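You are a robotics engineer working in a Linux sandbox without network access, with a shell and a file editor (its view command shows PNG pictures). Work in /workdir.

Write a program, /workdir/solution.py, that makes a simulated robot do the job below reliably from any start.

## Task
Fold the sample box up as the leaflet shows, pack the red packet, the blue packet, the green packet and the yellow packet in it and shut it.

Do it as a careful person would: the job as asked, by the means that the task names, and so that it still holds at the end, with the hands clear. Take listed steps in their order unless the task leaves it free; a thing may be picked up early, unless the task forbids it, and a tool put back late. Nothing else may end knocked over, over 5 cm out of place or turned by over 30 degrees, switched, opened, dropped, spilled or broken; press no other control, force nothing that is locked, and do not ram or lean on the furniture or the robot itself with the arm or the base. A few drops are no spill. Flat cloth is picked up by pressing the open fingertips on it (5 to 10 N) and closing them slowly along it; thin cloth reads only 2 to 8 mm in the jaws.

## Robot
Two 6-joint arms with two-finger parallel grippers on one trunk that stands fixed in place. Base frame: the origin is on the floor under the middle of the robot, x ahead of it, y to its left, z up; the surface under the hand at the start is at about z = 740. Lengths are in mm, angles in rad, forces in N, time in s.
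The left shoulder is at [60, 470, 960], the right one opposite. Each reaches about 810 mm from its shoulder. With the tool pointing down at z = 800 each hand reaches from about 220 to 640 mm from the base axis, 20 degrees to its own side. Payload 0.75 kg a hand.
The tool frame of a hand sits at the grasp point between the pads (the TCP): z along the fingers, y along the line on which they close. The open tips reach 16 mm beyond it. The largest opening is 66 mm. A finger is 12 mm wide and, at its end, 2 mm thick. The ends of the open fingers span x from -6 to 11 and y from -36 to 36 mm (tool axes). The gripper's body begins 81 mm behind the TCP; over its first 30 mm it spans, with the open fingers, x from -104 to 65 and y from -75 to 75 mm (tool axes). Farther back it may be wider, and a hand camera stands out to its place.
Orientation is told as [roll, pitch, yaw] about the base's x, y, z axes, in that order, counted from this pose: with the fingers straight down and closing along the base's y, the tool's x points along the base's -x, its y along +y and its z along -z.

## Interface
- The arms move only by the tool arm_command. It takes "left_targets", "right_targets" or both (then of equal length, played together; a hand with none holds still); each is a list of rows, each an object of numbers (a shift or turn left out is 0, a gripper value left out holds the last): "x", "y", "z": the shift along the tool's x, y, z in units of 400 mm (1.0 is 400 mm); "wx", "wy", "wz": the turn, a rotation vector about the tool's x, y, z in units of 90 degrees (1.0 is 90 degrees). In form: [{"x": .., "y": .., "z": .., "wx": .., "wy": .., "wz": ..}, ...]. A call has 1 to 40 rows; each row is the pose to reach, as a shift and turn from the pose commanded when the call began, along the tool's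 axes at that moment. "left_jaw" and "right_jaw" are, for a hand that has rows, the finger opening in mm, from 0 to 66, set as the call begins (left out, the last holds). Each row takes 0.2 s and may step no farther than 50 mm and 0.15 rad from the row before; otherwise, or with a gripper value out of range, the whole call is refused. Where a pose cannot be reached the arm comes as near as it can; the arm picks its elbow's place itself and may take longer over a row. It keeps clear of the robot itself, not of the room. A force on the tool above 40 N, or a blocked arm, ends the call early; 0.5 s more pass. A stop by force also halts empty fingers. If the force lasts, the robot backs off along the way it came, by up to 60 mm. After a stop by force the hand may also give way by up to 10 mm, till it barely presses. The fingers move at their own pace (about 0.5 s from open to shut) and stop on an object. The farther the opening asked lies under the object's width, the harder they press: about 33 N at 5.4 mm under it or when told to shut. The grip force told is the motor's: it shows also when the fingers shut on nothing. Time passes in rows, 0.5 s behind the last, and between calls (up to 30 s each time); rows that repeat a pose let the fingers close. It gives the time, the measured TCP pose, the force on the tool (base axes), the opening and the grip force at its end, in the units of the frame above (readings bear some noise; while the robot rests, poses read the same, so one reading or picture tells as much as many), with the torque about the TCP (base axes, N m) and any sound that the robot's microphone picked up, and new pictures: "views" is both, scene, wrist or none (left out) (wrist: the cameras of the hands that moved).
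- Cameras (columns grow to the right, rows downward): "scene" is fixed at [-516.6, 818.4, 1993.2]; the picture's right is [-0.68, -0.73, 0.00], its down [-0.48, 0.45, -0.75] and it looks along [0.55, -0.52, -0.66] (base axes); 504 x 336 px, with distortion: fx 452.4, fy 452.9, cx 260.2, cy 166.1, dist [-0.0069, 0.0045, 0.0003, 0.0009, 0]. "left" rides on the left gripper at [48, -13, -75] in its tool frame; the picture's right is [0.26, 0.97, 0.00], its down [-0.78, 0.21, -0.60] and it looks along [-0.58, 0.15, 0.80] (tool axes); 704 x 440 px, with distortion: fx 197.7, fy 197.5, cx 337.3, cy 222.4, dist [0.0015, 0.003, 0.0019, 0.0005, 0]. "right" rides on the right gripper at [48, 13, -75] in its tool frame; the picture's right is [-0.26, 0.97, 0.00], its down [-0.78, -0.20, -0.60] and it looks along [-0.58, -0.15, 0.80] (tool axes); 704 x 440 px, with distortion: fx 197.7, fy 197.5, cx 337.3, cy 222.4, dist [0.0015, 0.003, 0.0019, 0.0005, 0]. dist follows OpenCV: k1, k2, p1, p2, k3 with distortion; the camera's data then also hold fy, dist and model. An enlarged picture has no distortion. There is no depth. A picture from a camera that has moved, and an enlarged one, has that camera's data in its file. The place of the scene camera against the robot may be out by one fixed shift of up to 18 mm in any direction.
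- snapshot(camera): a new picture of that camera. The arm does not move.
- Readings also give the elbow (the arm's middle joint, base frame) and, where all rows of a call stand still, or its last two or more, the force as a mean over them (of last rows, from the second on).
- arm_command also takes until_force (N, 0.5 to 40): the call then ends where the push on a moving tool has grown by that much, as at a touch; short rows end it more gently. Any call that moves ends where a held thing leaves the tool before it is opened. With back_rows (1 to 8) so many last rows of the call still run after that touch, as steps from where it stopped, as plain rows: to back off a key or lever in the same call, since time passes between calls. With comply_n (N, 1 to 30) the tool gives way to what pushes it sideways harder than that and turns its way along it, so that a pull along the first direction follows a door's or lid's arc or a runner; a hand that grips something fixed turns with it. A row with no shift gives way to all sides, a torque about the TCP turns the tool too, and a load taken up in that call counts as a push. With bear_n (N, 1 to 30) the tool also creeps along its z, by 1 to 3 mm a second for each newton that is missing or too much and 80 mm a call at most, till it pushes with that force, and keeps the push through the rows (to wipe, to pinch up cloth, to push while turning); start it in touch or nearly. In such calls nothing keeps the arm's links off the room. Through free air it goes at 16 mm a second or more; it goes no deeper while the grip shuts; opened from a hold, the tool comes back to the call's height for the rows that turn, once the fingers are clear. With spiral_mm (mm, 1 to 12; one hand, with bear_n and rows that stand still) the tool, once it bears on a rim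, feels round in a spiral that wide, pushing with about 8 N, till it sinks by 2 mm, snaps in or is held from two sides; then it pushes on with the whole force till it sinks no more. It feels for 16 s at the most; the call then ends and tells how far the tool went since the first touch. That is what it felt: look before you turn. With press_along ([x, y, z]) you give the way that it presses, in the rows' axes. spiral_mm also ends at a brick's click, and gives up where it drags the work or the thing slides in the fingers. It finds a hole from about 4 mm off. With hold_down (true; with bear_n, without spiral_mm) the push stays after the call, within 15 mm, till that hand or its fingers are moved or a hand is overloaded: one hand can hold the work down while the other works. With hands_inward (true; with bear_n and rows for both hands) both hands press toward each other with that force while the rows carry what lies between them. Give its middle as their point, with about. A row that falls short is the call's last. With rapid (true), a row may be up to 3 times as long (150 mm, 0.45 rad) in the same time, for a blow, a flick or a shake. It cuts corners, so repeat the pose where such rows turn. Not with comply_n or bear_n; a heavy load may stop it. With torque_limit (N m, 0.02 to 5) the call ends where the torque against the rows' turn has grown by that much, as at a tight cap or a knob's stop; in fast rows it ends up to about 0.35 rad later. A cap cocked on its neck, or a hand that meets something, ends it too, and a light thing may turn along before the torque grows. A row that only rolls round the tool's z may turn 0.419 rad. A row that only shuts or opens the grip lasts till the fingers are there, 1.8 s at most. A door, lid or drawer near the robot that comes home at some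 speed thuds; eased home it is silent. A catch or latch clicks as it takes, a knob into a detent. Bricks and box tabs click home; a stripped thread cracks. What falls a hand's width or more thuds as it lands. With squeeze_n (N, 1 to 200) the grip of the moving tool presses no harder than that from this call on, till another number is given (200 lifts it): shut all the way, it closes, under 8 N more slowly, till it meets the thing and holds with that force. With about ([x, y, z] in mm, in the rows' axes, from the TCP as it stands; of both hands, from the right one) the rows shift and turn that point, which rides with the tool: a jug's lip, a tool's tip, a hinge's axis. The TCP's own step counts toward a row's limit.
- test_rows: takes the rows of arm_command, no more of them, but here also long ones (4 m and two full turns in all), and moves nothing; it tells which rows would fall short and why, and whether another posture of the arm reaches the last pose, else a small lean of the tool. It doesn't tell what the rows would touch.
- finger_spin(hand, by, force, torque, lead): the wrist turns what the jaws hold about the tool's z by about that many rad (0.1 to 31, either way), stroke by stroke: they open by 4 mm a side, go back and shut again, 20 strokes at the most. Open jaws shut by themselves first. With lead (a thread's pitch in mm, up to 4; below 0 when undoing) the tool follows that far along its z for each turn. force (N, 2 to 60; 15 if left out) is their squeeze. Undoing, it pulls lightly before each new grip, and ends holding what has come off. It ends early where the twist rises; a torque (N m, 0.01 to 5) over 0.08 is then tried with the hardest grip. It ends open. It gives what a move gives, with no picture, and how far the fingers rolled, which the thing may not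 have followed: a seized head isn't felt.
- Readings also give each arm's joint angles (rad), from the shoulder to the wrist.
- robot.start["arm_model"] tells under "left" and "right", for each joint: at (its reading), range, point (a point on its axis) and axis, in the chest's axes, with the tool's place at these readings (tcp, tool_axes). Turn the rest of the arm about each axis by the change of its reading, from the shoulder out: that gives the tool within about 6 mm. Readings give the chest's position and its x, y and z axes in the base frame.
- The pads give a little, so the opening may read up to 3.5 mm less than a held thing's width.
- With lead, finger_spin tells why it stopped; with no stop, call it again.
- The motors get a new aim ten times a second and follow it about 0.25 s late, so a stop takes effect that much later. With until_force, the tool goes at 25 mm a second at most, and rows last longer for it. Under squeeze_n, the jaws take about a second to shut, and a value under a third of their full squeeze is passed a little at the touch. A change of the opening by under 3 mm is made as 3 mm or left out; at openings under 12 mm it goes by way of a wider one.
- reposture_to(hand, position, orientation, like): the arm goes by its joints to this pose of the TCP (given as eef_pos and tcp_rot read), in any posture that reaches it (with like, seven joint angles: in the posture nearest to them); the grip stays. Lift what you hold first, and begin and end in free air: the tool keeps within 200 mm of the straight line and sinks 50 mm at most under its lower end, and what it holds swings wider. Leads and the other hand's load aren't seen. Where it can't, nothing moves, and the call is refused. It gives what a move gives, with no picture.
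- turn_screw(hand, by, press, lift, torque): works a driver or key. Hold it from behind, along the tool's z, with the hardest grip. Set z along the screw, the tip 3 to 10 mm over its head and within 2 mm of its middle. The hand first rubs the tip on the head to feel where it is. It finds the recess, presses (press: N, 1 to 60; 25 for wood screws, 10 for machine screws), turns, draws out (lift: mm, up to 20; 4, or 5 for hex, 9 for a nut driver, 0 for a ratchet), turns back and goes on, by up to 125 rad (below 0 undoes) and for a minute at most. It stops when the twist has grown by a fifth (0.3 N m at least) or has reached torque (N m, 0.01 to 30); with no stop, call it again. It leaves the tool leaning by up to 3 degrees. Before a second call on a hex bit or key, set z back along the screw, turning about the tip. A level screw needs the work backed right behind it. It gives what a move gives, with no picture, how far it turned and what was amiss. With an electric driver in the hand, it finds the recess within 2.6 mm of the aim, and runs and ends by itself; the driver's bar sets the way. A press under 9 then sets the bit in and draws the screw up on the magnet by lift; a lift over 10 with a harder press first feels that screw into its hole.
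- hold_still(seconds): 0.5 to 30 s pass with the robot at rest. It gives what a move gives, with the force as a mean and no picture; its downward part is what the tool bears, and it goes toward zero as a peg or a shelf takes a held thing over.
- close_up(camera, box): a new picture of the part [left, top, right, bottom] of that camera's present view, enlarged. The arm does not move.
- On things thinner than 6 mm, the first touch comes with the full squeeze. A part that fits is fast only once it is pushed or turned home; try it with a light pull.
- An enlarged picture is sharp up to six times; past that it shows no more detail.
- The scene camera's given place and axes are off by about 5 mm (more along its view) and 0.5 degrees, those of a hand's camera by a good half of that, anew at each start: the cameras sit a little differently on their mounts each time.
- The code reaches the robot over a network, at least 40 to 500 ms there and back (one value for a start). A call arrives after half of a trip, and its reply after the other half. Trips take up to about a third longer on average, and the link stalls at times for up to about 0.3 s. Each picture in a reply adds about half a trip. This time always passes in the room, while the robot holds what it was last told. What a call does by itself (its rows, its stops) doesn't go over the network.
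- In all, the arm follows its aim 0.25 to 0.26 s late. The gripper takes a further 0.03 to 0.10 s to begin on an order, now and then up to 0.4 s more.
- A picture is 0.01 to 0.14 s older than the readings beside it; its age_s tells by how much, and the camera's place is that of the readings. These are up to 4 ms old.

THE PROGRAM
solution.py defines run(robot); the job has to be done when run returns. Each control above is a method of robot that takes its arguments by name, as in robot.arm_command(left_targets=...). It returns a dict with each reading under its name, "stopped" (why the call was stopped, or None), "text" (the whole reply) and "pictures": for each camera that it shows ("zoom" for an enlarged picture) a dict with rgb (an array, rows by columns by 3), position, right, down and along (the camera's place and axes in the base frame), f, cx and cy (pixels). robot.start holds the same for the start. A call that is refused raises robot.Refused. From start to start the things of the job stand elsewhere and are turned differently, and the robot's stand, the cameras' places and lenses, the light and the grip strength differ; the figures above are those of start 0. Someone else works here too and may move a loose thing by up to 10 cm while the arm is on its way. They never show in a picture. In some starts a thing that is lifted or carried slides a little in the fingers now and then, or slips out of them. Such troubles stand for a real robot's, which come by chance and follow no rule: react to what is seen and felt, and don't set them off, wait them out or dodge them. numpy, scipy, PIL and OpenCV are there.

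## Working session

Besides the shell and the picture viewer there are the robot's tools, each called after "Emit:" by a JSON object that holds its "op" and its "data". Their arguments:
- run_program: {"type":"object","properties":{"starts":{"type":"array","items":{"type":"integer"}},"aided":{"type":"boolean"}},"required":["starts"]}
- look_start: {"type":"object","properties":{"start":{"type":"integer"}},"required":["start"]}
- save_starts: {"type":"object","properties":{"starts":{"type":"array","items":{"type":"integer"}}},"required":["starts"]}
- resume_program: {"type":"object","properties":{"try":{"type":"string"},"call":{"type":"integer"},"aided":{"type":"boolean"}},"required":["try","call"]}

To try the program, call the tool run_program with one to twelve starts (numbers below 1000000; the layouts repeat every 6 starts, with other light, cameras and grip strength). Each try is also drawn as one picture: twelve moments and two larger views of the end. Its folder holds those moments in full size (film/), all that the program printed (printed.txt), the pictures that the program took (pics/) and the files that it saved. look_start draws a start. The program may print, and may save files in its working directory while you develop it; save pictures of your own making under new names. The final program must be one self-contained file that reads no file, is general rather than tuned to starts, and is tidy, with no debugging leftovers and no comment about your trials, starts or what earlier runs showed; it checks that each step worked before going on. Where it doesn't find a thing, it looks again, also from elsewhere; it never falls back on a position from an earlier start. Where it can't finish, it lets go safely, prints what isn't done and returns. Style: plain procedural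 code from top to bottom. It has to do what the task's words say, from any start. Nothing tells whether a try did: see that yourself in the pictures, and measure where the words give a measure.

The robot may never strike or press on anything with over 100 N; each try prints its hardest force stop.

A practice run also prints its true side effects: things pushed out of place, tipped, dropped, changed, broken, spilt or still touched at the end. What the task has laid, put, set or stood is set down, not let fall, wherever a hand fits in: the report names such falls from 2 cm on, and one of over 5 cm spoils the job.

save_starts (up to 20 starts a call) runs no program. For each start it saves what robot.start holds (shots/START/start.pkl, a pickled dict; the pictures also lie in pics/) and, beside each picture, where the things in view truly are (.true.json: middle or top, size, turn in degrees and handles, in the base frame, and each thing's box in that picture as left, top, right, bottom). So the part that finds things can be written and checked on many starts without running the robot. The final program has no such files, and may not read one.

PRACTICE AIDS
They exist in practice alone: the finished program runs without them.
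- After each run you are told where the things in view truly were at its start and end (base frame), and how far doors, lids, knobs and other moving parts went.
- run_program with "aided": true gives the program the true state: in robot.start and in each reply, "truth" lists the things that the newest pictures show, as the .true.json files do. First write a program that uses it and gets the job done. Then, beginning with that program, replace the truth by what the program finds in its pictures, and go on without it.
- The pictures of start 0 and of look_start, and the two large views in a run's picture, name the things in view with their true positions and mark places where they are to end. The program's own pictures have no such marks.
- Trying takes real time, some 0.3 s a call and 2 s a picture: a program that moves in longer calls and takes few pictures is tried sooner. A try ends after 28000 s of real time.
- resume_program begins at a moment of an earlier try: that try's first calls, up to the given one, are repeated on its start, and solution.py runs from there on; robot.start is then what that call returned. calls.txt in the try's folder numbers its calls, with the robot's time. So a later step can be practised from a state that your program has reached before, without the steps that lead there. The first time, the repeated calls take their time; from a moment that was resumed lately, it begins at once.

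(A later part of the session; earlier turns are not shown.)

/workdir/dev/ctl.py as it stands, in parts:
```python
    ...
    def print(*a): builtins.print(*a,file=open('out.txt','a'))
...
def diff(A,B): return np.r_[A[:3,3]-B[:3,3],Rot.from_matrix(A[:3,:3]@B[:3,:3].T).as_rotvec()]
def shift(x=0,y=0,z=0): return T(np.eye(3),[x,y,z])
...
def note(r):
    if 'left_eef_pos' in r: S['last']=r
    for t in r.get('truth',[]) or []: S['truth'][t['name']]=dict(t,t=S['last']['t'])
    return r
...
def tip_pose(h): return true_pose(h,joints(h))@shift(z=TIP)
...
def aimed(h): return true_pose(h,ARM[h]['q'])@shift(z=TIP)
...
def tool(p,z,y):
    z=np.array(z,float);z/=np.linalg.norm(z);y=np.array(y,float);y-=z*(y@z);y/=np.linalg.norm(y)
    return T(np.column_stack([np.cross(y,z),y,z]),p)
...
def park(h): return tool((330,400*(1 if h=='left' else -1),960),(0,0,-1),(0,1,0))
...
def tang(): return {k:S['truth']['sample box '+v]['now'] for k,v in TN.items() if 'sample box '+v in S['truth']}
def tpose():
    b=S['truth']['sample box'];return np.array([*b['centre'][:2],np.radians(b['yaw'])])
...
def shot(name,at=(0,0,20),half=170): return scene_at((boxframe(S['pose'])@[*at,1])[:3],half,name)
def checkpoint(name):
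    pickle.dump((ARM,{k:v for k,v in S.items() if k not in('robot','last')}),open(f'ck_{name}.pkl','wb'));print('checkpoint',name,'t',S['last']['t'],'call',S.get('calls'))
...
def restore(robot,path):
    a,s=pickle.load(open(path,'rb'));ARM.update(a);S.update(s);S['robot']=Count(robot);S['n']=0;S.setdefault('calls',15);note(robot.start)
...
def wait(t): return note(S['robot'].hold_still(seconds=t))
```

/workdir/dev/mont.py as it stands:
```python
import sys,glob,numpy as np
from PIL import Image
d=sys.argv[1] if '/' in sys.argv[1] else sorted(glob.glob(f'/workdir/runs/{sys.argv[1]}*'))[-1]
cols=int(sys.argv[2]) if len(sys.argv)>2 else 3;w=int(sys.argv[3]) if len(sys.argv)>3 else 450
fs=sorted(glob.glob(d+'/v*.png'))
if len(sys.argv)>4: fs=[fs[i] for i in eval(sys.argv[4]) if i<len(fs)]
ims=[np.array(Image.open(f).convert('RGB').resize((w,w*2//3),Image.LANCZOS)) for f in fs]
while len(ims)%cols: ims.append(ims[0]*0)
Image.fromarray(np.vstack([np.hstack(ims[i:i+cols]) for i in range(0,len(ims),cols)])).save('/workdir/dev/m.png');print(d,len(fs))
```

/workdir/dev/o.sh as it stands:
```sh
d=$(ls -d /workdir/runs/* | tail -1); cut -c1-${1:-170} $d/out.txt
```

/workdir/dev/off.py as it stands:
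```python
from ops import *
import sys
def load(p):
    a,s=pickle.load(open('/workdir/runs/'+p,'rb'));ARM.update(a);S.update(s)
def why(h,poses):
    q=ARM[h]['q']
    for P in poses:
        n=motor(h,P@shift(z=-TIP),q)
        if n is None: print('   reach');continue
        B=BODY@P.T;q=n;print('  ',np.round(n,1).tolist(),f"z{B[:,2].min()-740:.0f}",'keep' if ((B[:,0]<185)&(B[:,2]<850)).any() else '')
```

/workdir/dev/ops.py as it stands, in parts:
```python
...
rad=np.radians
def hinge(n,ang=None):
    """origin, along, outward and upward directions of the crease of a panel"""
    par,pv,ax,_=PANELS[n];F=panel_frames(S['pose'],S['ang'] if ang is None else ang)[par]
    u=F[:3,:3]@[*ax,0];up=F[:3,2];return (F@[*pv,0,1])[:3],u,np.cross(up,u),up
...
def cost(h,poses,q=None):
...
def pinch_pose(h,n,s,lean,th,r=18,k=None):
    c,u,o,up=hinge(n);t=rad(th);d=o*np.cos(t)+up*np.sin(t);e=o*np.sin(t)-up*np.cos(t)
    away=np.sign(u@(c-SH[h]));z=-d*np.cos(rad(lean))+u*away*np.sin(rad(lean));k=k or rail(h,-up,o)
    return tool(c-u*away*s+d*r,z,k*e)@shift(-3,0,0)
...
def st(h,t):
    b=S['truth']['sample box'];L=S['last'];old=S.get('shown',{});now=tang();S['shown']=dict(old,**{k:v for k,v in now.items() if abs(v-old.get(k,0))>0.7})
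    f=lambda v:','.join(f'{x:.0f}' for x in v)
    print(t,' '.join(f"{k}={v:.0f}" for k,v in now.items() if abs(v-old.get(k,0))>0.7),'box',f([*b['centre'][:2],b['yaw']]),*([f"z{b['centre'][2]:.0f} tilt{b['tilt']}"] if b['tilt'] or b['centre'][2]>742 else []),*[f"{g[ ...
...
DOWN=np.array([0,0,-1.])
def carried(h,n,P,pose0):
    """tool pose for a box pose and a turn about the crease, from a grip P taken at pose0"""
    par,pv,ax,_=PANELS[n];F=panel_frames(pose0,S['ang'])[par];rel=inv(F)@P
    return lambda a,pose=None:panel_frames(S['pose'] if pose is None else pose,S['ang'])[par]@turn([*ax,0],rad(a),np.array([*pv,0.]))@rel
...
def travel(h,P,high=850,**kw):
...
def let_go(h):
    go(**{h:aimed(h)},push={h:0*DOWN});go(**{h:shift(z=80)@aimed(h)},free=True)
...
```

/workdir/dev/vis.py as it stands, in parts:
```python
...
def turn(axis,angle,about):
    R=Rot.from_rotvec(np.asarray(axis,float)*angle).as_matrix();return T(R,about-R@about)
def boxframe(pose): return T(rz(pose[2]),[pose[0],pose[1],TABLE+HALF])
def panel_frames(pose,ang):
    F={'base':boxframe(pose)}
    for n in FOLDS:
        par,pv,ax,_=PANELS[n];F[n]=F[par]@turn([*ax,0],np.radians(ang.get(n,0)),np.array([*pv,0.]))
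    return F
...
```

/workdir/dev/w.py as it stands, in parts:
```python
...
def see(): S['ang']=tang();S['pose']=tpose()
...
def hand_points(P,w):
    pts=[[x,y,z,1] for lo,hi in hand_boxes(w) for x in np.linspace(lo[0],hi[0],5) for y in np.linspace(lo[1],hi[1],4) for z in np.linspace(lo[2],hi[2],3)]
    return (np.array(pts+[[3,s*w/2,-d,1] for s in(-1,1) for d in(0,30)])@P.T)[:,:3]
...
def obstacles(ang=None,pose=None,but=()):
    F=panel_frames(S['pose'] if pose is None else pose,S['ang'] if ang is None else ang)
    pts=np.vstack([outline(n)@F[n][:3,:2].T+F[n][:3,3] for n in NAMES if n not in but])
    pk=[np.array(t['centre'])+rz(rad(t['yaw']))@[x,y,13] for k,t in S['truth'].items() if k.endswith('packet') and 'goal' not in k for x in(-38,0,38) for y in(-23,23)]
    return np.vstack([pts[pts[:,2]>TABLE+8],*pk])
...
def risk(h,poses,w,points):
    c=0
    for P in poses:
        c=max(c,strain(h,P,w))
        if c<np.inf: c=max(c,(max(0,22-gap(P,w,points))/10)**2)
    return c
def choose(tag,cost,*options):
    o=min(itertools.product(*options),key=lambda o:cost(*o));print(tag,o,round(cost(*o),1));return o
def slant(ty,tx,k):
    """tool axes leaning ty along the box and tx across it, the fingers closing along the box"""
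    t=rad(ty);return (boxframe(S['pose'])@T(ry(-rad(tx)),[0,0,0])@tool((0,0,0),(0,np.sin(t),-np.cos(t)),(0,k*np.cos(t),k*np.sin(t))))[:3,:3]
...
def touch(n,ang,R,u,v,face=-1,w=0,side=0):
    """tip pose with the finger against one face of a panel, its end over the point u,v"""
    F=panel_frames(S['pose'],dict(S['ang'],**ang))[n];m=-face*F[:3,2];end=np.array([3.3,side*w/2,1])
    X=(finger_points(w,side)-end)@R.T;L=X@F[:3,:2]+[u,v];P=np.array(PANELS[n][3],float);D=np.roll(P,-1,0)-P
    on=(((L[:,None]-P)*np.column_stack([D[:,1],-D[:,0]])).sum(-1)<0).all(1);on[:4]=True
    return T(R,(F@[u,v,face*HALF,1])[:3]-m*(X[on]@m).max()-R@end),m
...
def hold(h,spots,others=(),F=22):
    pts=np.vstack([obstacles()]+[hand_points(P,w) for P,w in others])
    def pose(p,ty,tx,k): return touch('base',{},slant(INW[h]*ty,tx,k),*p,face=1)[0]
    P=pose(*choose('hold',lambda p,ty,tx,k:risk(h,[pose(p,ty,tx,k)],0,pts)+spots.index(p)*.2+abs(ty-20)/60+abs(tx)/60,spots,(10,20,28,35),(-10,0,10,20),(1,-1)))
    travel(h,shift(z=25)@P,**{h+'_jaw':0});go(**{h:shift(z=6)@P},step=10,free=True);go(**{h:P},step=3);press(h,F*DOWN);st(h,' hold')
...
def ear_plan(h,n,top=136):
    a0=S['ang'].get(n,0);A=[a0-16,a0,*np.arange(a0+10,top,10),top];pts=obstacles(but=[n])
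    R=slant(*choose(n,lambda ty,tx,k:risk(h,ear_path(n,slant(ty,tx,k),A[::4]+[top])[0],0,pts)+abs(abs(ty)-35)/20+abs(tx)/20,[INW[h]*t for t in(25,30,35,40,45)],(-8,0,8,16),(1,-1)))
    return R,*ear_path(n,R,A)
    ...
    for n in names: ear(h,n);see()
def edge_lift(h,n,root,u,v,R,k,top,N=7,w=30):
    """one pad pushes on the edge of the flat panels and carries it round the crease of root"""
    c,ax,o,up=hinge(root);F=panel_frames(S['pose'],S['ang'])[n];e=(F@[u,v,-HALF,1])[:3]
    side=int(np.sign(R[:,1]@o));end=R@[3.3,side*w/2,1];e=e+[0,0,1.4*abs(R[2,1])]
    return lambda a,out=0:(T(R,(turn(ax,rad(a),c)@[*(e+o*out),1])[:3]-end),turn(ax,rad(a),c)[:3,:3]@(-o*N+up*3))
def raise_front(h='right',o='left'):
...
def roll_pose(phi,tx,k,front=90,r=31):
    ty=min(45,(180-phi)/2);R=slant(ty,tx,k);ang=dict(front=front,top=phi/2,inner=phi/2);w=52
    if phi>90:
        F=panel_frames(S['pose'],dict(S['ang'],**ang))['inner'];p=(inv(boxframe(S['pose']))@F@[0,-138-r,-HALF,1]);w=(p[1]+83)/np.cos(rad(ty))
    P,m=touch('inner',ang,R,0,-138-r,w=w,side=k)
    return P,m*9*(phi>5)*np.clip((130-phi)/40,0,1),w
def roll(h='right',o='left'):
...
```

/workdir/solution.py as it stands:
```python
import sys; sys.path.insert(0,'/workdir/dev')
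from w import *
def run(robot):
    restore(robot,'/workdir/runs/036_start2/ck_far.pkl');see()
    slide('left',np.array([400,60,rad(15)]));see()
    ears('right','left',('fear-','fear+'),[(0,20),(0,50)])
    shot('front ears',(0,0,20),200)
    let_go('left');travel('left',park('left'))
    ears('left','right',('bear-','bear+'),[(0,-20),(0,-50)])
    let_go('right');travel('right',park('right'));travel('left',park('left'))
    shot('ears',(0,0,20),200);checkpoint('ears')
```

```bash
cd /workdir/dev; cat > p3.py <<'E'
import sys;sys.path.insert(0,'/workdir/dev')
from off import load
from w import *
import w
load('036_start2/ck_far.pkl');S['ang']=tang();S['truth']={}
for h in HANDS: ARM[h]['cal'][:]=0
got={}
def ch(tag,cost,*options):
    o=min(itertools.product(*options),key=lambda o:cost(*o));got[tag]=cost(*o);return o
w.choose=ch
def stop(*a,**k): raise StopIteration
w.travel=stop;w.hold=stop
for yaw in(-15,0,15):
  print('yaw',yaw,'  fear- fear+ bear- bear+ lift roll')
  for y in(-30,10,50,90):
    o=[]
    for x in(380,405,430,455):
        S['pose']=np.array([x,y,rad(yaw)]);ARM['left']['q']=np.array([0,0,1,0,1,0.])
        for n in('fear-','fear+'): ear_plan('right',n)
        for n in('bear-','bear+'): ear_plan('left',n)
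        for f in(raise_front,roll):
            try: f()
            except StopIteration: pass
        o.append(' '.join(f"{min(got[k],9.9):3.1f}" if got[k]<99 else ' - ' for k in('fear-','fear+','bear-','bear+','lift','roll')))
    print(f'{y:4d}',' | '.join(o))
E
time python3 p3.py
```

```text
yaw -15   fear- fear+ bear- bear+ lift roll
 -30  -  0.4 0.0 0.9 0.4 0.7 |  -  0.2 0.0 1.9 0.2 0.5 | 1.8 0.0 0.0  -  0.1 0.3 | 1.1 0.0 0.0  -  0.0 0.1
  10  -  0.4 0.0 0.4 0.2 1.0 |  -  0.3 0.0 0.9 0.2 0.8 | 1.8 0.0 0.0 2.1 0.0 0.5 | 1.2 0.0 0.0  -  0.0 0.3
  50  -  0.4 0.0 0.0 0.2 1.2 |  -  0.3 0.0 0.5 0.0 0.9 | 1.6 0.0 0.0 1.2 0.0 0.6 | 1.2 0.0 0.0 2.8 0.0 1.0
  90  -  0.4 0.0 0.0 0.0 1.2 |  -  0.2 0.0 0.4 0.0 1.1 | 1.4 0.0 0.0 0.8 0.1  -  | 1.0 0.0 0.0 1.7 0.3  - 
yaw 0   fear- fear+ bear- bear+ lift roll
 -30 0.8 0.0 0.9 0.0 0.0 0.0 | 0.4 0.0 0.4 0.0 0.0 0.0 | 0.3 0.0 0.4 0.4 0.0 0.0 | 0.1 0.4 0.3 0.9 0.0 0.0
  10 0.9 0.0 0.8 0.0 0.0 0.0 | 0.4 0.0 0.4 0.0 0.0 0.0 | 0.4 0.1 0.3 0.0 0.0 0.0 | 0.3 0.7 0.2 0.4 0.0 0.1
  50 1.0 0.0 0.8 0.0 0.0 0.0 | 0.5 0.0 0.4 0.0 0.0 0.1 | 0.4 0.6 0.2 0.0 0.0 0.4 | 0.4 1.3 0.0 0.1 0.2 0.8
  90 1.1 0.0 0.8 0.0 0.0 0.6 | 0.5 0.6 0.2 0.0 0.2 0.9 | 0.4 1.3 0.0 0.0 0.4 1.4 | 0.4  -  0.0 0.0 0.8 2.0
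yaw 15   fear- fear+ bear- bear+ lift roll
 -30 0.0 0.4  -  0.4 0.0 0.0 | 0.0 0.8  -  0.3 0.0 0.0 | 0.0 1.7 1.7 0.0 0.0 0.0 | 0.0  -  1.2 0.0 0.0 0.0
  10 0.0 0.8  -  0.4 0.0 0.0 | 0.0 1.4  -  0.2 0.0 0.0 | 0.0  -  1.8 0.0 0.0 0.2 | 0.0  -  1.2 0.0 0.4 0.4
  50 0.0 1.4  -  0.3 0.0 0.0 | 0.0  -   -  0.1 0.1 0.4 | 0.0  -  1.6 0.0 0.5 0.7 | 0.0  -  1.0 0.0 1.1 0.9
  90 0.0  -   -  0.2 0.3 0.6 | 0.0  -   -  0.0 0.8 0.8 | 0.0  -  1.4 0.0 1.3 1.3 | 0.0  -  0.8 0.0 2.5 1.6
real	0m23.202s
user	0m22.974s
sys	0m0.023s
```

```bash
cd /workdir; sed -i 's/np.array(\[400,60,rad(15)\])/np.array([418,40,0.])/' solution.py; cat >> solution.py <<'E'
    raise_front();see();shot('lifted',(0,-60,30),130);checkpoint('lifted')
    roll();see();let_go('left');travel('right',park('right'));travel('left',park('left'));shot('rolled',(0,-20,30),150);checkpoint('rolled')
E
```

```text
(no output)
```

Emit:
{"op": "resume_program", "data": {"try": "runs/036_start2", "call": 144, "aided": true}}

```text
start 2: the program crashed; ended at 406 s after 18 calls; force stops 0; side effects: sample box is still touched; picture: runs/039_start2/film.png
truly, at the start (base frame, mm): sample box middle [459.0, 32.0, 741.0], turned 0.0 degrees; red packet middle [394.0, -263.0, 753.0], turned 4.0 degrees; sample box inside top [459.0, 34.0, 743.0], turned 0.0 degrees; blue packet middle [415.0, -341.0, 753.0], turned -5.0 degrees; green packet middle [582.0, -241.0, 753.0], turned 7.0 degrees; yellow packet middle [524.0, -324.0, 753.0], turned 4.0 degrees; sample box left side middle [333.0, 32.0, 741.0], turned to 0.0 degrees (shut 90.0, open 0.0); sample box left front ear middle [333.0, -76.0, 741.0], turned to -0.0 degrees (shut 90.0, open 0.0); sample box left back ear middle [333.0, 138.0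, 741.0], turned to 0.0 degrees (shut 90.0, open 0.0); sample box front wall middle [460.0, -75.0, 741.0], turned to -0.0 degrees (shut 90.0, open 0.0); sample box wall top middle [460.0, -103.0, 741.0], turned to -0.0 degrees (shut 90.0, open 0.0); sample box back wall middle [459.0, 139.0, 741.0], turned to -0.0 degrees (shut 90.0, open 0.0); sample box inner wall middle [460.0, -131.0, 741.0], turned to -0.0 degrees (shut 90.0, open 0.0); sample box right side middle [586.0, 32.0, 741.0], turned to 0.0 degrees (shut 90.0, open 0.0); sample box left lid wing middle [343.0, 243.0, 741.0], turned to 0.0 degrees (shut 90.0, open 0.0); sample box right front ear middle [586.0, -75.0, 741.0], turned to -0.0 degrees (shut 90.0, open 0.0)
truly, at the end (base frame, mm): sample box middle [418.0, 44.0, 741.0], turned 10.0 degrees; red packet middle [394.0, -263.0, 753.0], turned 4.0 degrees; sample box inside top [418.0, 46.0, 743.0], turned 10.0 degrees; blue packet middle [415.0, -341.0, 753.0], turned -5.0 degrees; green packet middle [582.0, -241.0, 753.0], turned 7.0 degrees; yellow packet middle [524.0, -324.0, 753.0], turned 4.0 degrees; sample box left front ear middle [355.0, -50.0, 772.0], turned to 84.7 degrees (shut 90.0, open 0.0); sample box back wall middle [399.0, 149.0, 741.0], turned to 0.0 degrees (shut 90.0, open 0.0); sample box right side middle [522.0, 63.0, 766.0], turned to 81.7 degrees (shut 90.0, open 0.0); sample box front wall middle [437.0, -61.0, 742.0], turned to 0.1 degrees (shut 90.0, open 0.0); sample box wall top middle [442.0, -89.0, 742.0], turned to 0.0 degrees (shut 90.0, open 0.0); sample box left side middle [313.0, 25.0, 766.0], turned to 77.2 degrees (shut 90.0, open 0.0); sample box inner wall middle [447.0, -116.0, 742.0], turned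 to 0.0 degrees (shut 90.0, open 0.0); sample box right back ear middle [503.0, 167.0, 766.0], turned to -1.1 degrees (shut 90.0, open 0.0); sample box left back ear middle [294.0, 129.0, 766.0], turned to -1.2 degrees (shut 90.0, open 0.0); sample box right front ear middle [541.0, -43.0, 766.0], turned to -1.0 degrees (shut 90.0, open 0.0)
truly, parts that move: sample box left side turns from 90 (shut) to 0 (open) degrees: 0 at the start, 0 to 88.6 on the way, 77.2 at the end; sample box left front ear turns from 90 (shut) to 0 (open) degrees: -0 at the start, -1.1 to 143 on the way, 84.7 at the end; sample box left back ear turns from 90 (shut) to 0 (open) degrees: 0 at the start, -1.3 to 0 on the way, -1.2 at the end; sample box front wall turns from 90 (shut) to 0 (open) degrees: -0 at the start, -0 to 0.4 on the way, 0.1 at the end; sample box wall top turns from 90 (shut) to 0 (open) degrees: -0 at the start, -0 to -0 on the way, 0 at the end; sample box back wall turns from 90 (shut) to 0 (open) degrees: -0 at the start, -0 to -0 on the way, 0 at the end; sample box inner wall turns from 90 (shut) to 0 (open) degrees: -0 at the start, -0 to -0 on the way, 0 at the end; sample box right side turns from 90 (shut) to 0 (open) degrees: 0 at the start, 0 to 82.1 on the way, 81.7 at the end
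Traceback (most recent call last):
  File "solution.py", line 6, in run
    ears('right','left',('fear-','fear+'),[(0,20),(0,50)])
    ~~~~^^^^^^^^^^^^^^^^^^^^^^^^^^^^^^^^^^^^^^^^^^^^^^^^^^
  File "/workdir/dev/w.py", line 71, in ears
    for n in names: ear(h,n);see()
                    ~~~^^^^^
  File "/workdir/dev/w.py", line 65, in ear
    travel(h,shift(z=55)@P[0],**{h+'_jaw':0});go(**{h:P[0]},step=12,free=True)
    ~~~~~~^^^^^^^^^^^^^^^^^^^^^^^^^^^^^^^^^^^
  File "/workdir/dev/ops.py", line 117, in travel
    (a,qa),(b,qb)=reach(here),reach(P);k=int(np.abs(qb-qa).max()/0.07)+1
                                                    ~~^~~
TypeError: unsupported operand type(s) for -: 'NoneType' and 'float'
```

```bash
sh /workdir/dev/o.sh; cd /workdir; python3 dev/mont.py $(ls -d runs/* | tail -1) 3 480 2>&1 | tail -1
```

```text
 slide 5  box 421,123,18 l: e -0,1,-0 F 2,-1,19 w66/0 t366
 slid side-=82 box 418,45,10 l: e -3,-5,0 F -4,11,15 w66/0 t369
 off  box 418,44,10 l: e -2,-6,1 F -0,-1,-3 w66/0 t372
fear- (35, 0, 1) 0.0
fear+ (25, -8, 1) inf
hold ((0, 20), 20, 0, 1) 0.0
 hold  box 418,44,10 l: e 0,2,-1 F -2,-1,23 w0/19 t380
fear- (35, 0, 1) 0.0
 20 side-=89 fear-=20 box 418,44,10 r: e -1,1,-1 F -5,-3,2 w0/1 t390
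 pushed side-=77 fear-=143 box 418,44,10 l: e 0,2,-2 F -0,0,25 w0/18 r: e -5,2,-2 F -4,-4,2 w0/1 t395
 away fear-=85 box 418,44,10 r: e -2,1,-4 F -1,0,-4 w0/1 t406
fear+ (25, -8, 1) inf
ValueError: need at least one array to concatenate
```

```bash
cd /workdir; cat >> dev/w.py <<'E'
def carry(goal,n='side-'):
    th=S['ang'][n];here=S['pose'];pts=obstacles(but=[n]);way=lambda k:[here+(goal-here)*(i+1)/k for i in range(k)]
    def cost(h,s,lean):
        P=pinch_pose(h,n,s,lean,th,25);Q=carried(h,n,P,here)
        return max(risk(h,[P,P@shift(z=-45)],36,pts),risk(h,[Q(0,p) for p in way(2)],36,[]))+lean/20+abs(s)/100
    h,s,lean=choose('carry',cost,HANDS,(0,-35,35),(0,10,20));P=pinch_pose(h,n,s,lean,th,25);c,u,o,up=hinge(n)
    travel(h,P@shift(z=-50),**{h+'_jaw':36});go(**{h:P},step=12,free=True);jaw(h,0,rows=1,squeeze_n=20)
    P=tip_pose(h);e=P[:3,1]*np.sign(P[:3,1]@o);here=here+[*(o[:2]*(e@(P[:3,3]-c))/(e@o)),0];Q=carried(h,n,aimed(h),here)
    go(**{h:[Q(0,p) for p in way(int(max(np.linalg.norm((goal-here)[:2])/14,abs(goal-here)[2]/.05))+1)]},hold=1);S['pose']=goal
    jaw(h,36,rows=1);go(**{h:aimed(h)@shift(z=-50)},step=15,free=True);st(h,' carried')
E
sed -i "s/slide('left',np.array(\[418,40,0.\]))/carry(np.array([418,40,0.]))/" solution.py
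```

```text
(no output)
```

Emit:
{"op": "resume_program", "data": {"try": "runs/036_start2", "call": 144, "aided": true}}

```text
start 2: the program ran to its end; ended at 593 s after 92 calls; force stops 3, the hardest at 61 N; side effects: none; picture: runs/040_start2/film.png
truly, at the start (base frame, mm): sample box middle [459.0, 32.0, 741.0], turned 0.0 degrees; red packet middle [394.0, -263.0, 753.0], turned 4.0 degrees; sample box inside top [459.0, 34.0, 743.0], turned 0.0 degrees; blue packet middle [415.0, -341.0, 753.0], turned -5.0 degrees; green packet middle [582.0, -241.0, 753.0], turned 7.0 degrees; yellow packet middle [524.0, -324.0, 753.0], turned 4.0 degrees; sample box left side middle [333.0, 32.0, 741.0], turned to 0.0 degrees (shut 90.0, open 0.0); sample box left front ear middle [333.0, -76.0, 741.0], turned to -0.0 degrees (shut 90.0, open 0.0); sample box left back ear middle [333.0, 138.0, 741.0], turned to 0.0 degrees (shut 90.0, open 0.0); sample box front wall middle [460.0, -75.0, 741.0], turned to -0.0 degrees (shut 90.0, open 0.0); sample box wall top middle [460.0, -103.0, 741.0], turned to -0.0 degrees (shut 90.0, open 0.0); sample box back wall middle [459.0, 139.0, 741.0], turned to -0.0 degrees (shut 90.0, open 0.0); sample box inner wall middle [460.0, -131.0, 741.0], turned to -0.0 degrees (shut 90.0, open 0.0); sample box right side middle [586.0, 32.0, 741.0], turned to 0.0 degrees (shut 90.0, open 0.0); sample box left lid wing middle [343.0, 243.0, 741.0], turned to 0.0 degrees (shut 90.0, open 0.0); sample box right front ear middle [586.0, -75.0, 741.0], turned to -0.0 degrees (shut 90.0, open 0.0)
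truly, at the end (base frame, mm): sample box middle [418.0, 40.0, 742.0], turned 0.0 degrees; red packet middle [400.0, -259.0, 753.0], turned 2.0 degrees; sample box inside top [418.0, 42.0, 743.0], turned 0.0 degrees; blue packet middle [415.0, -341.0, 753.0], turned -5.0 degrees; green packet middle [582.0, -241.0, 753.0], turned 7.0 degrees; yellow packet middle [524.0, -324.0, 753.0], turned 4.0 degrees; sample box lid flap middle [416.0, 345.0, 742.0], turned to 0.0 degrees (shut 90.0, open 0.0); sample box left lid wing middle [300.0, 251.0, 742.0], turned to 0.4 degrees (shut 90.0, open 0.0); sample box lid middle [417.0, 248.0, 741.0], turned to 0.0 degrees (shut 90.0, open 0.0); sample box right lid wing middle [533.0, 252.0, 742.0], turned to 1.0 degrees (shut 90.0, open 0.0); sample box left back ear middle [337.0, 121.0, 772.0], turned to 83.6 degrees (shut 90.0, open 0.0); sample box back wall middle [417.0, 147.0, 741.0], turned to -0.0 degrees (shut 90.0, open 0.0); sample box inner wall middle [419.0, -123.0, 742.0], turned to -0.1 degrees (shut 90.0, open 0.0); sample box right back ear middle [498.0, 123.0, 773.0], turned to 82.4 degrees (shut 90.0, open 0.0); sample box wall top middle [419.0, -95.0, 742.0], turned to -0.1 degrees (shut 90.0, open 0.0); sample box left front ear middle [340.0, -42.0, 773.0], turned to 84.1 degrees (shut 90.0, open 0.0)
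truly, parts that move: sample box left side turns from 90 (shut) to 0 (open) degrees: 0 at the start, 0 to 89.9 on the way, 76.1 at the end; sample box left front ear turns from 90 (shut) to 0 (open) degrees: -0 at the start, -1.1 to 142.2 on the way, 84.1 at the end; sample box left back ear turns from 90 (shut) to 0 (open) degrees: 0 at the start, -1.3 to 141.4 on the way, 83.6 at the end; sample box front wall turns from 90 (shut) to 0 (open) degrees: -0 at the start, -0 to 7.7 on the way, 0.1 at the end; sample box wall top turns from 90 (shut) to 0 (open) degrees: -0 at the start, -0.1 to 5.6 on the way, -0.1 at the end; sample box back wall turns from 90 (shut) to 0 (open) degrees: -0 at the start, -0 to 0.1 on the way, -0 at the end; sample box inner wall turns from 90 (shut) to 0 (open) degrees: -0 at the start, -0.1 to 4.9 on the way, -0.1 at the end; sample box right side turns from 90 (shut) to 0 (open) degrees: 0 at the start, 0 to 91.6 on the way, 75.5 at the end
```

```bash
sh /workdir/dev/o.sh; cd /workdir; python3 dev/mont.py $(ls -d runs/* | tail -1) 3 480 2>&1 | tail -1
```

```text
carry ('left', 0, 0) 0.0
 carried side-=82 box 418,39,0 l: e 2,1,1 F -1,-0,-3 w36/0 t371
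fear- (35, 0, 1) 0.4
fear+ (35, 8, 1) 0.4
hold ((0, 20), 20, 0, 1) 0.0
 hold  box 419,39,0 l: e -0,2,-2 F 2,-3,20 w0/14 t380
fear- (35, 0, 1) 0.4
 20 side-=90 fear-=21 box 419,39,0 r: e 4,-0,1 F -4,-3,2 w0/0 t390
 pushed side-=78 fear-=142 box 419,39,0 l: e -0,2,-2 F 2,-3,22 w0/14 r: e -3,2,1 F -3,-4,2 w0/0 t394
 away fear-=84 box 419,39,0 r: e 2,2,3 F -1,-0,-3 w0/0 t406
fear+ (35, 8, 1) 0.4
 20 side+=92 fear+=28 box 418,39,0 r: e -8,7,-5 F 6,3,-4 w0/0 t414
 pushed side+=78 fear+=134 box 418,39,0 l: e -0,2,-2 F 1,-3,22 w0/14 r: e -4,3,-0 F -6,-6,2 w0/0 t418
 away fear+=80 box 418,39,0 r: e -4,3,-3 F 0,0,-2 w0/0 t430
bear- (-35, 0, 1) 0.3
bear+ (-35, 0, 1) 0.0
hold ((0, -20), 10, 10, -1) 0.4
 hold  box 418,40,0 r: e -6,0,-1 F 4,4,22 w0/0 t448
bear- (-35, 0, 1) 0.3
 20 side-=90 bear-=17 box 418,40,0 l: e 2,-1,-1 F -4,2,2 w0/14 t457
 pushed side-=76 bear-=141 box 418,40,0 l: e -2,-3,-0 F -1,3,2 w0/14 r: e -6,0,-1 F 3,3,21 w0/0 t461
 away bear-=84 box 418,39,0 l: e 2,-0,2 F -1,0,-3 w0/14 t473
bear+ (-35, 0, 1) 0.0
 20 side+=88 bear+=20 box 418,39,0 l: e -2,-3,-2 F 8,-1,-4 w0/14 t481
 pushed side+=76 bear+=138 box 418,39,0 l: e -0,-2,0 F -6,4,1 w0/14 r: e -6,-0,-1 F 3,2,21 w0/0 t485
 away bear+=82 box 418,39,0 l: e 1,-4,-1 F -0,0,-2 w0/14 t497
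checkpoint ears t 511.4 call 195
lift (15, 0, 1) 0.0
hold ((0, 30), 20, 10, -1) 0.7
 hold  box 418,39,0 l: e -0,2,-1 F 4,-4,21 w0/14 t526
 down  box 418,39,0 r: e 2,-2,-1 F 2,1,9 w30/0 t533
 at edge  box 418,40,0 r: e -2,2,-1 F -4,-12,4 w31/3 t535
 12 front=8 top=6 inner=5 box 418,40,0 l: e -1,2,-2 F 2,-1,25 w0/14 r: e -2,3,0 F 0,-6,-3 w31/3 t537
 46 front=0 top=-0 inner=-0 box 418,40,0 l: e -1,2,-2 F 3,-2,24 w0/14 r: e -18,16,-2 F -1,-2,-2 w30/0 t539
 90  box 418,40,0 l: e -1,2,-2 F 3,-2,24 w0/14 r: e -12,3,-11 F -5,-6,0 w30/0 t542
 away  box 418,40,0 r: e 4,-7,-1 F 6,4,-2 w30/0 t549
checkpoint lifted t 549.0 call 212
roll (0, 1) 0.3
STOP stopped in row 20 (right hand): the force on the tool passed its limit at 58 N (the readings are from after the stop); the commanded pose is now the measured one []
STOP stopped in row 3 (right hand): the force on the tool passed its limit at 61 N (the readings are from after the stop); the commanded pose is now the measured one []
STOP stopped in row 3 (right hand): the force on the tool passed its limit at 55 N (the readings are from after the stop); the commanded pose is now the measured one []
 up  box 418,40,0 r: e 0,0,0 F 2,2,4 w52/0 t557
 50  box 418,40,0 l: e -1,2,-1 F 1,-1,1 w0/14 r: e -17,11,-1 F -3,-3,1 w52/0 t559
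 90  box 418,40,0 l: e -1,2,-1 F 0,-1,-0 w0/14 r: e -9,2,-7 F -5,-3,2 w52/0 t561
 108  box 418,40,0 r: e 0,-6,-5 F -4,-3,1 w45/0 t563
 124  box 418,40,0 r: e 1,-1,6 F -5,-5,1 w38/0 t564
 140  box 418,40,0 r: e 1,1,8 F -6,-5,1 w30/0 t565
 156  box 418,40,0 r: e 1,1,9 F -5,-6,1 w22/0 t566
 170  box 418,40,0 r: e 1,1,9 F -5,-7,2 w15/0 t568
 pinched  box 418,40,0 r: e 4,-1,10 F -6,-8,2 w0/18 t569
 tilted  box 419,41,0 r: e 5,-9,-1 F -5,-10,2 w0/18 t571
 open  box 418,40,0 r: e 4,-2,6 F 2,2,-2 w30/0 t574
 away  box 418,40,0 r: e 3,-3,6 F 1,-1,-2 w30/0 t575
checkpoint rolled t 592.1 call 236
runs/040_start2 7
```

```bash
cd /workdir; cat >> dev/w.py <<'E'
def raise_front(h='right',o='left',n='side-',w=32):
    pts=obstacles(but=[n]);th=S['ang'][n]
    def fork(a,tx,k,out=0):
        knee=min(a,7);return touch('inner',dict(front=a,top=knee,inner=knee),slant(np.clip(105-a-2*knee,15,44),tx,k),-55,-171-out,w=w,side=-k)
    tx,k=choose('fork',lambda tx,k:risk(h,[fork(a,tx,k)[0] for a in(5,45,90)],w,pts)+abs(tx)/10,(0,5,10),(1,-1))
    near=np.vstack([pts]+[hand_points(fork(a,tx,k)[0],w) for a in(60,90)])
    def grip(y,lean):
        c,u,out,up=hinge(n);d=out*np.cos(rad(th))+up*np.sin(rad(th));e=np.cross(u,d);along=u*np.sign(u@boxframe(S['pose'])[:3,1])
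        return [tool(c+along*y+d*25,-d*np.cos(rad(lean))-along*np.sin(rad(lean)),s*e)@shift(-3) for s in(1,-1)]
    y,lean,j=choose('wall',lambda y,lean,j:risk(o,[grip(y,lean)[j]],3,near)+abs(y)/50+lean/50,(-10,10,30),(0,10,20,30),(0,1));G=grip(y,lean)[j]
    travel(o,G@shift(z=-50),**{o+'_jaw':36});go(**{o:G},step=12,free=True);jaw(o,0,rows=1,squeeze_n=25)
    low=fork(0,tx,k)[0];low=shift(z=TABLE+3-(low@[3.3,-k*(w/2+2),1,1])[2])@low;back=shift(*(boxframe(S['pose'])[:3,1]*-32))@low
    travel(h,shift(z=25)@back,**{h+'_jaw':w});go(**{h:back},step=10,free=True)
    c,u,_,_=hinge('side+');go(**{o:turn(u,-rad(8.5),c)@G},step=8,push={o:-1*DOWN});st(o,' tilted')
    go(**{h:low},step=8);st(h,' under');shot('under',(0,-120,20),130)
    P,m=fork(5,tx,k);go(**{h:P},push={h:1*m},step=8)
    go(**{o:G},push={o:15*DOWN},step=8,hold=1);st('both',' lowered')
    for A in(range(10,46,5),range(50,91,5)):
        go(**{h:[fork(a,tx,k)[0] for a in A]},push={h:[3.5*fork(a,tx,k)[1] for a in A]});st('both',f' {A[-1]}')
    shot('up',(0,-80,40),130);wait(4)
    go(**{h:[fork(a,tx,k)[0] for a in range(85,50,-5)]},push={h:0*DOWN});go(**{h:aimed(h)@shift(z=-45)},step=15,free=True);st(h,' away')
    go(**{o:G},push={o:0*DOWN});jaw(o,36,rows=1);go(**{o:G@shift(z=-50)},step=15,free=True);st(o,' away')
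def roll_hold(): hold('left',[(0,0),(0,15),(0,30)],[(roll_pose(a,0,1)[0],30) for a in(90,135,170)],F=25)
E
cat > solution.py <<'E'
import sys; sys.path.insert(0,'/workdir/dev')
from w import *
def run(robot):
    restore(robot,'/workdir/runs/040_start2/ck_ears.pkl');note(robot.snapshot(camera='scene'));see()
    raise_front();see();checkpoint('lifted')
    if S['ang']['front']<30: return
    roll_hold();roll();see();let_go('left');travel('right',park('right'));travel('left',park('left'));shot('rolled',(0,-20,30),150);checkpoint('rolled')
E
```

```text
(no output)
```

Emit:
{"op": "resume_program", "data": {"try": "runs/040_start2", "call": 195, "aided": true}}

```text
start 2: the program ran to its end; ended at 603 s after 47 calls; force stops 0; side effects: none; picture: runs/041_start2/film.png
truly, at the start (base frame, mm): sample box middle [459.0, 32.0, 741.0], turned 0.0 degrees; red packet middle [394.0, -263.0, 753.0], turned 4.0 degrees; sample box inside top [459.0, 34.0, 743.0], turned 0.0 degrees; blue packet middle [415.0, -341.0, 753.0], turned -5.0 degrees; green packet middle [582.0, -241.0, 753.0], turned 7.0 degrees; yellow packet middle [524.0, -324.0, 753.0], turned 4.0 degrees; sample box left side middle [333.0, 32.0, 741.0], turned to 0.0 degrees (shut 90.0, open 0.0); sample box left front ear middle [333.0, -76.0, 741.0], turned to -0.0 degrees (shut 90.0, open 0.0); sample box left back ear middle [333.0, 138.0, 741.0], turned to 0.0 degrees (shut 90.0, open 0.0); sample box front wall middle [460.0, -75.0, 741.0], turned to -0.0 degrees (shut 90.0, open 0.0); sample box wall top middle [460.0, -103.0, 741.0], turned to -0.0 degrees (shut 90.0, open 0.0); sample box back wall middle [459.0, 139.0, 741.0], turned to -0.0 degrees (shut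 90.0, open 0.0); sample box inner wall middle [460.0, -131.0, 741.0], turned to -0.0 degrees (shut 90.0, open 0.0); sample box right side middle [586.0, 32.0, 741.0], turned to 0.0 degrees (shut 90.0, open 0.0); sample box left lid wing middle [343.0, 243.0, 741.0], turned to 0.0 degrees (shut 90.0, open 0.0); sample box right front ear middle [586.0, -75.0, 741.0], turned to -0.0 degrees (shut 90.0, open 0.0)
truly, at the end (base frame, mm): sample box middle [421.0, 75.0, 741.0], turned 1.0 degrees; red packet middle [397.0, -249.0, 753.0], turned 4.0 degrees; sample box inside top [421.0, 77.0, 743.0], turned 1.0 degrees; blue packet middle [415.0, -341.0, 753.0], turned -5.0 degrees; green packet middle [582.0, -241.0, 753.0], turned 7.0 degrees; yellow packet middle [524.0, -324.0, 753.0], turned 4.0 degrees; sample box lid flap middle [418.0, 380.0, 742.0], turned to 0.1 degrees (shut 90.0, open 0.0); sample box lid middle [419.0, 283.0, 741.0], turned to -0.0 degrees (shut 90.0, open 0.0); sample box left back ear middle [340.0, 156.0, 772.0], turned to 83.4 degrees (shut 90.0, open 0.0); sample box right lid wing middle [535.0, 288.0, 742.0], turned to 1.0 degrees (shut 90.0, open 0.0); sample box back wall middle [420.0, 182.0, 741.0], turned to -0.0 degrees (shut 90.0, open 0.0); sample box right back ear middle [500.0, 158.0, 772.0], turned to 82.2 degrees (shut 90.0, open 0.0); sample box left side middle [314.0, 74.0, 766.0], turned to 77.7 degrees (shut 90.0, open 0.0); sample box inner wall middle [422.0, -31.0, 814.0], turned to 8.3 degrees (shut 90.0, open 0.0); sample box wall top middle [422.0, -34.0, 786.0], turned to 34.8 degrees (shut 90.0, open 0.0); sample box right side middle [528.0, 76.0, 766.0], turned to 77.5 degrees (shut 90.0, open 0.0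)
truly, parts that move: sample box left side turns from 90 (shut) to 0 (open) degrees: 0 at the start, 0 to 89.9 on the way, 77.7 at the end; sample box left front ear turns from 90 (shut) to 0 (open) degrees: -0 at the start, -1.1 to 142.2 on the way, 84.1 at the end; sample box left back ear turns from 90 (shut) to 0 (open) degrees: 0 at the start, -1.3 to 141.4 on the way, 83.4 at the end; sample box front wall turns from 90 (shut) to 0 (open) degrees: -0 at the start, -2.4 to 97.8 on the way, 55.9 at the end; sample box wall top turns from 90 (shut) to 0 (open) degrees: -0 at the start, -0.6 to 62.8 on the way, 34.8 at the end; sample box back wall turns from 90 (shut) to 0 (open) degrees: -0 at the start, -0.9 to 0.1 on the way, -0 at the end; sample box inner wall turns from 90 (shut) to 0 (open) degrees: -0 at the start, -0.2 to 20.9 on the way, 8.3 at the end; sample box right side turns from 90 (shut) to 0 (open) degrees: 0 at the start, 0 to 91.6 on the way, 77.5 at the end
```

```bash
sh /workdir/dev/o.sh; cd /workdir; python3 dev/mont.py $(ls -d runs/* | tail -1) 3 480 2>&1 | tail -1
```

```text
fork (0, 1) 0.7
wall (30, 10, 1) 0.9
 tilted front=-2 box 422,38,0 z759 tilt8 l: e 3,0,1 F -2,0,-3 w2/24 t532
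 under side-=77 back=-1 box 422,39,0 z760 tilt7 r: e 4,-5,-2 F -3,-3,3 w32/0 t533
 lowered side-=76 front=4 top=2 inner=2 back=0 box 417,48,1 l: e -1,7,-0 F -4,6,27 w2/24 r: e 3,-3,-0 F 3,1,-4 w32/0 t536
 45 front=39 top=10 inner=8 box 417,47,1 l: e -1,7,-0 F -3,6,25 w2/24 r: e 0,-1,0 F 2,-4,-3 w32/2 t539
 90 side-=76 fear-=89 fear+=89 front=87 top=7 inner=6 box 418,47,1 l: e -1,6,-1 F -3,5,24 w2/24 r: e -3,2,0 F -3,-7,1 w32/0 t541
 away fear-=84 fear+=80 front=48 top=1 inner=1 box 418,46,1 r: e 1,-3,-1 F 4,4,-3 w32/0 t550
 away  box 418,45,1 l: e 2,3,2 F 2,-4,-1 w36/0 t554
checkpoint lifted t 554.5 call 214
hold ((0, 30), 20, -10, 1) 0.7
 hold  box 419,45,1 l: e -2,-2,-2 F 0,-0,24 w0/19 t566
roll (8, 1) 0.4
 up fear-=89 fear+=89 front=88 top=3 inner=2 box 419,45,1 r: e 2,-2,-1 F -4,-5,2 w52/0 t572
 50 side-=74 side+=75 fear-=120 fear+=120 front=96 top=33 inner=13 box 419,45,1 l: e -2,-2,-2 F -2,-2,24 w0/18 r: e -14,12,-1 F -4,-5,6 w52/1 t574
 90 fear-=123 fear+=124 top=51 inner=17 box 419,46,1 l: e -1,-0,-2 F -2,1,24 w0/18 r: e -10,5,4 F -12,-16,22 w56/9 t576
 108 side-=76 fear-=126 fear+=127 top=52 inner=18 box 420,47,1 r: e -6,6,13 F -12,-10,17 w47/3 t578
 124 side+=76 fear-=127 fear+=128 top=54 box 421,48,1 r: e -4,8,21 F -18,-18,24 w40/4 t579
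 140 fear-=128 fear+=129 inner=19 box 421,48,1 r: e -3,11,27 F -17,-20,25 w36/14 t580
 156 side-=77 side+=77 fear-=130 fear+=130 inner=21 box 421,48,1 r: e -2,15,32 F -16,-16,25 w34/24 t583
 170 fear-=135 fear+=136 front=98 top=59 inner=15 box 421,48,1 r: e -0,20,36 F -9,-8,23 w17/5 t584
 pinched fear+=135 front=97 top=62 inner=14 box 421,48,1 r: e 1,23,37 F -5,-2,19 w0/19 t586
 tilted side-=78 side+=78 fear-=136 box 421,48,1 r: e 1,22,37 F -7,-5,27 w0/19 t588
 open fear-=137 fear+=138 top=63 box 421,48,1 r: e 3,11,35 F -5,-3,21 w29/0 t590
 away fear-=88 fear+=88 front=84 top=40 inner=10 box 421,48,1 r: e 1,-2,-3 F -1,-0,-2 w30/0 t592
checkpoint rolled t 602.2 call 241
runs/041_start2 6
```

View /workdir/dev/m.png

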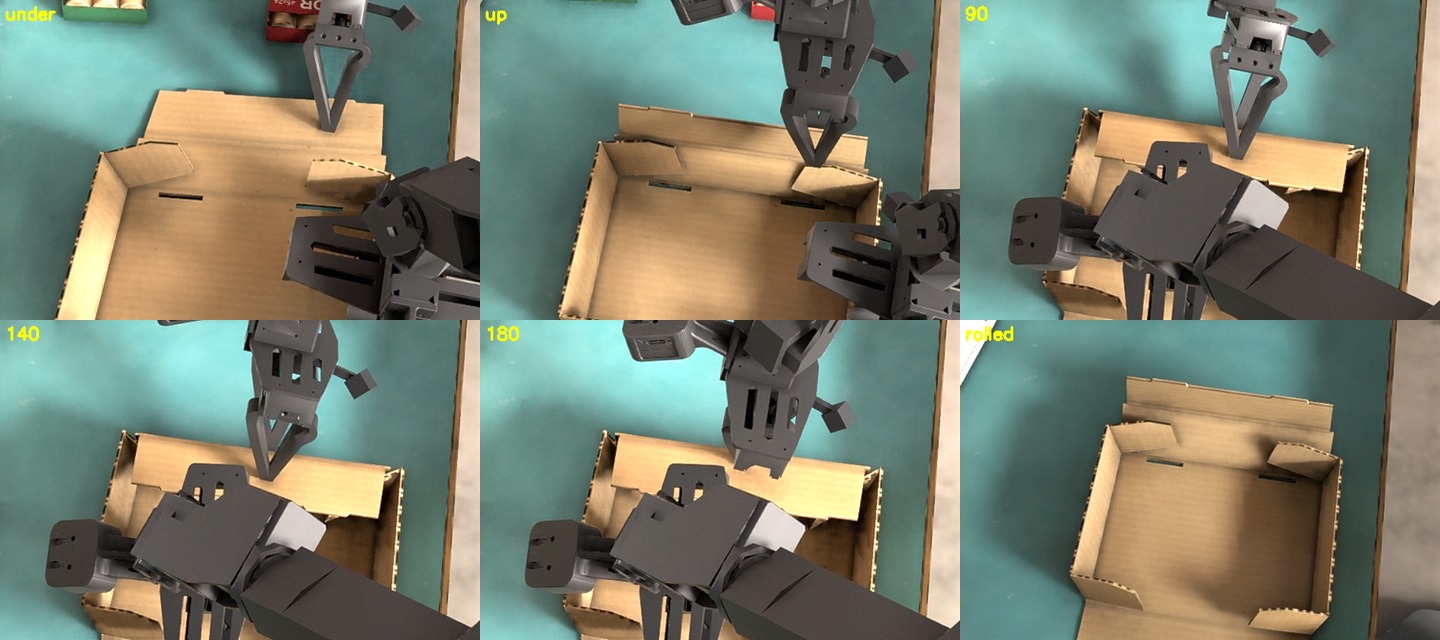

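```bash
cd /workdir
python3 - <<'E'
s=open('/workdir/dev/w.py').read()
i=s.index('def edge_lift');j=s.index('def carry');k=s.index("def raise_front(h='right',o='left',n='side-'")
s=s[:i]+s[j:k]+'''def vee(wall,flap,ang,ty,tx,k,x,v,w=None):
    """the leading fingertip on the flap, the other one on the wall below it"""
    R=slant(ty,tx,k);side=k*int(np.sign(ty+1e-6));F=panel_frames(S['pose'],dict(S['ang'],**ang))
    if w is None:
        p=(F[flap]@[x,v,-HALF,1])[:3];m=F[wall][:3,2];w=min(66,abs((m@(p-F[wall][:3,3])+HALF)/(m@R[:,1])))
    return *touch(flap,ang,R,x,v,w=w,side=side),w
def front(h='right',o='left',n='side-',w=32,x=-40):
    pts=obstacles(but=[n,'front','top','inner']);th=S['ang'][n]
    def fork(a,tx,k,out=0):
        knee=min(a,7);return touch('inner',dict(front=a,top=knee,inner=knee),slant(np.clip(105-a-2*knee,15,36),tx,k),-55,-173-out,w=w,side=-k)
    def roll(th,phi,tx,k,w=None,r=33): return vee('front','inner',dict(front=th,top=phi*.6 if phi<150 else 90,inner=phi*.4 if phi<150 else phi-90),min(45,max(0,180-th-phi/2)),tx,k,x,-138-r,w)
    def entry(tx,k,out):
        P=fork(0,tx,k,out)[0];return shift(z=TABLE+3-(P@[3.3,-k*(w/2+2),1,1])[2])@P
    tx,k=choose('fork',lambda tx,k:risk(h,[entry(tx,k,28),fork(45,tx,k)[0],fork(90,tx,k)[0],roll(90,90,tx,k)[0],roll(90,180,tx,k)[0]],w,pts)+abs(tx)/10,(0,5,10),(1,-1))
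    near=np.vstack([pts]+[hand_points(P,w) for P in(fork(90,tx,k)[0],roll(90,90,tx,k)[0],roll(90,180,tx,k)[0])])
    def grip(y,lean,j,th=th):
        c,u,out,up=hinge(n);d=out*np.cos(rad(th))+up*np.sin(rad(th));e=np.cross(u,d);along=u*np.sign(u@boxframe(S['pose'])[:3,1])
        return tool(c+along*y+d*22,-d*np.cos(rad(lean))-along*np.sin(rad(lean)),j*e)@shift(-3)
    O=choose('wall',lambda y,lean,j:risk(o,[grip(y,lean,j),grip(y,lean,j,91)],3,near)+abs(y)/50+lean/50,(-10,10,30,50),(0,10,20,30),(1,-1));G=grip(*O)
    travel(o,G@shift(z=-50),**{o+'_jaw':36});go(**{o:G},step=12,free=True);jaw(o,0,rows=1,squeeze_n=28)
    rel=inv(boxframe(S['pose']))@tip_pose(o)
    travel(h,shift(z=25)@entry(tx,k,28),**{h+'_jaw':w});go(**{h:entry(tx,k,28)},step=10,free=True)
    c,u,_,_=hinge('side+');go(**{o:turn(u,-rad(9.5),c)@G},step=8,push={o:-1*DOWN});st(o,' tilted')
    go(**{h:entry(tx,k,0)},step=8);P,m=fork(5,tx,k);go(**{h:P},push={h:1*m},step=8)
    go(**{o:G},step=8);G=grip(*O,91);go(**{o:G},push={o:18*DOWN},step=8,hold=1);st('both',' lowered')
    c,u,_,_=hinge(n);B=tip_pose(o)@inv(turn(u,rad(91-th),inv(boxframe(S['pose']))[:3]@[*c,1])@rel) if 0 else None
    e=diff(tip_pose(o),G)[:2];print(' pose',S['pose'][:2]+e,tpose());S['pose']=tpose();S['ang'][n]=91
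    for A in(range(10,46,5),range(50,91,5)):
        go(**{h:[fork(a,tx,k)[0] for a in A]},push={h:[3.5*fork(a,tx,k)[1] for a in A]});st('both',f' {A[-1]}')
    go(**{h:[fork(a,tx,k)[0] for a in range(85,50,-5)]},push={h:0*DOWN});go(**{h:aimed(h)@shift(z=-45)},step=15,free=True);st(h,' away');see();checkpoint('lifted')
    f0=S['ang']['front'];Q=lambda th,phi,w=None:roll(th,phi,tx,k,w);W=60
    go(**{h:[shift(z=20)@Q(f0-16,0,W)[0],Q(f0-10,0,W)[0]]},free=True,**{h+'_jaw':W})
    go(**{h:[Q(f,0,W)[0] for f in np.linspace(f0,90,6)]});st(h,' up')
    for A in([(91,a) for a in range(10,41,10)],[(91,50),(90,60),(88,70)],[(85,82),(82,92),(80,102),(80,108)]):
        go(**{h:[Q(*a,W)[0] for a in A]},push={h:[7*Q(*a,W)[1] for a in A]},hold=1);st('both',f' {A[-1]}')
    shot('108',(0,-60,30),130)
    for a in((80,120),(82,134),(84,148),(87,162),(89,172)):
        P,m,w=Q(*a);go(**{h:P},push={h:m*7*np.clip((150-a[1])/40,0,1)},rate=.2,hold=1,squeeze_n=200,**{h+'_jaw':w});st(h,f' {a} {w:.0f}')
        if a[1]==148: shot('148',(0,-60,30),130)
    P=Q(90,180)[0];go(**{h:P},hold=4,squeeze_n=28,**{h+'_jaw':0});st(h,' pinched');shot('180',(0,-60,30),130)
    c,ax,_,_=hinge('front');go(**{h:turn(ax,rad(4),c)@P},push={h:8*DOWN},hold=3);st(h,' tilted')
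    go(**{h:P},push={h:0*DOWN});jaw(h,30,rows=1);st(h,' open');go(**{h:shift(z=80)@aimed(h)},free=True);st(h,' away');travel(h,park(h))
    go(**{o:G},push={o:0*DOWN});jaw(o,36,rows=1);go(**{o:G@shift(z=-50)},step=15,free=True);st(o,' away')
'''
open('/workdir/dev/w.py','w').write(s)
E
cat > solution.py <<'E'
import sys; sys.path.insert(0,'/workdir/dev')
from w import *
def run(robot):
    restore(robot,'/workdir/runs/040_start2/ck_ears.pkl');note(robot.snapshot(camera='scene'));see()
    front();see();travel('left',park('left'));shot('rolled',(0,-20,30),150);checkpoint('rolled')
E
```

```text
(no output)
```

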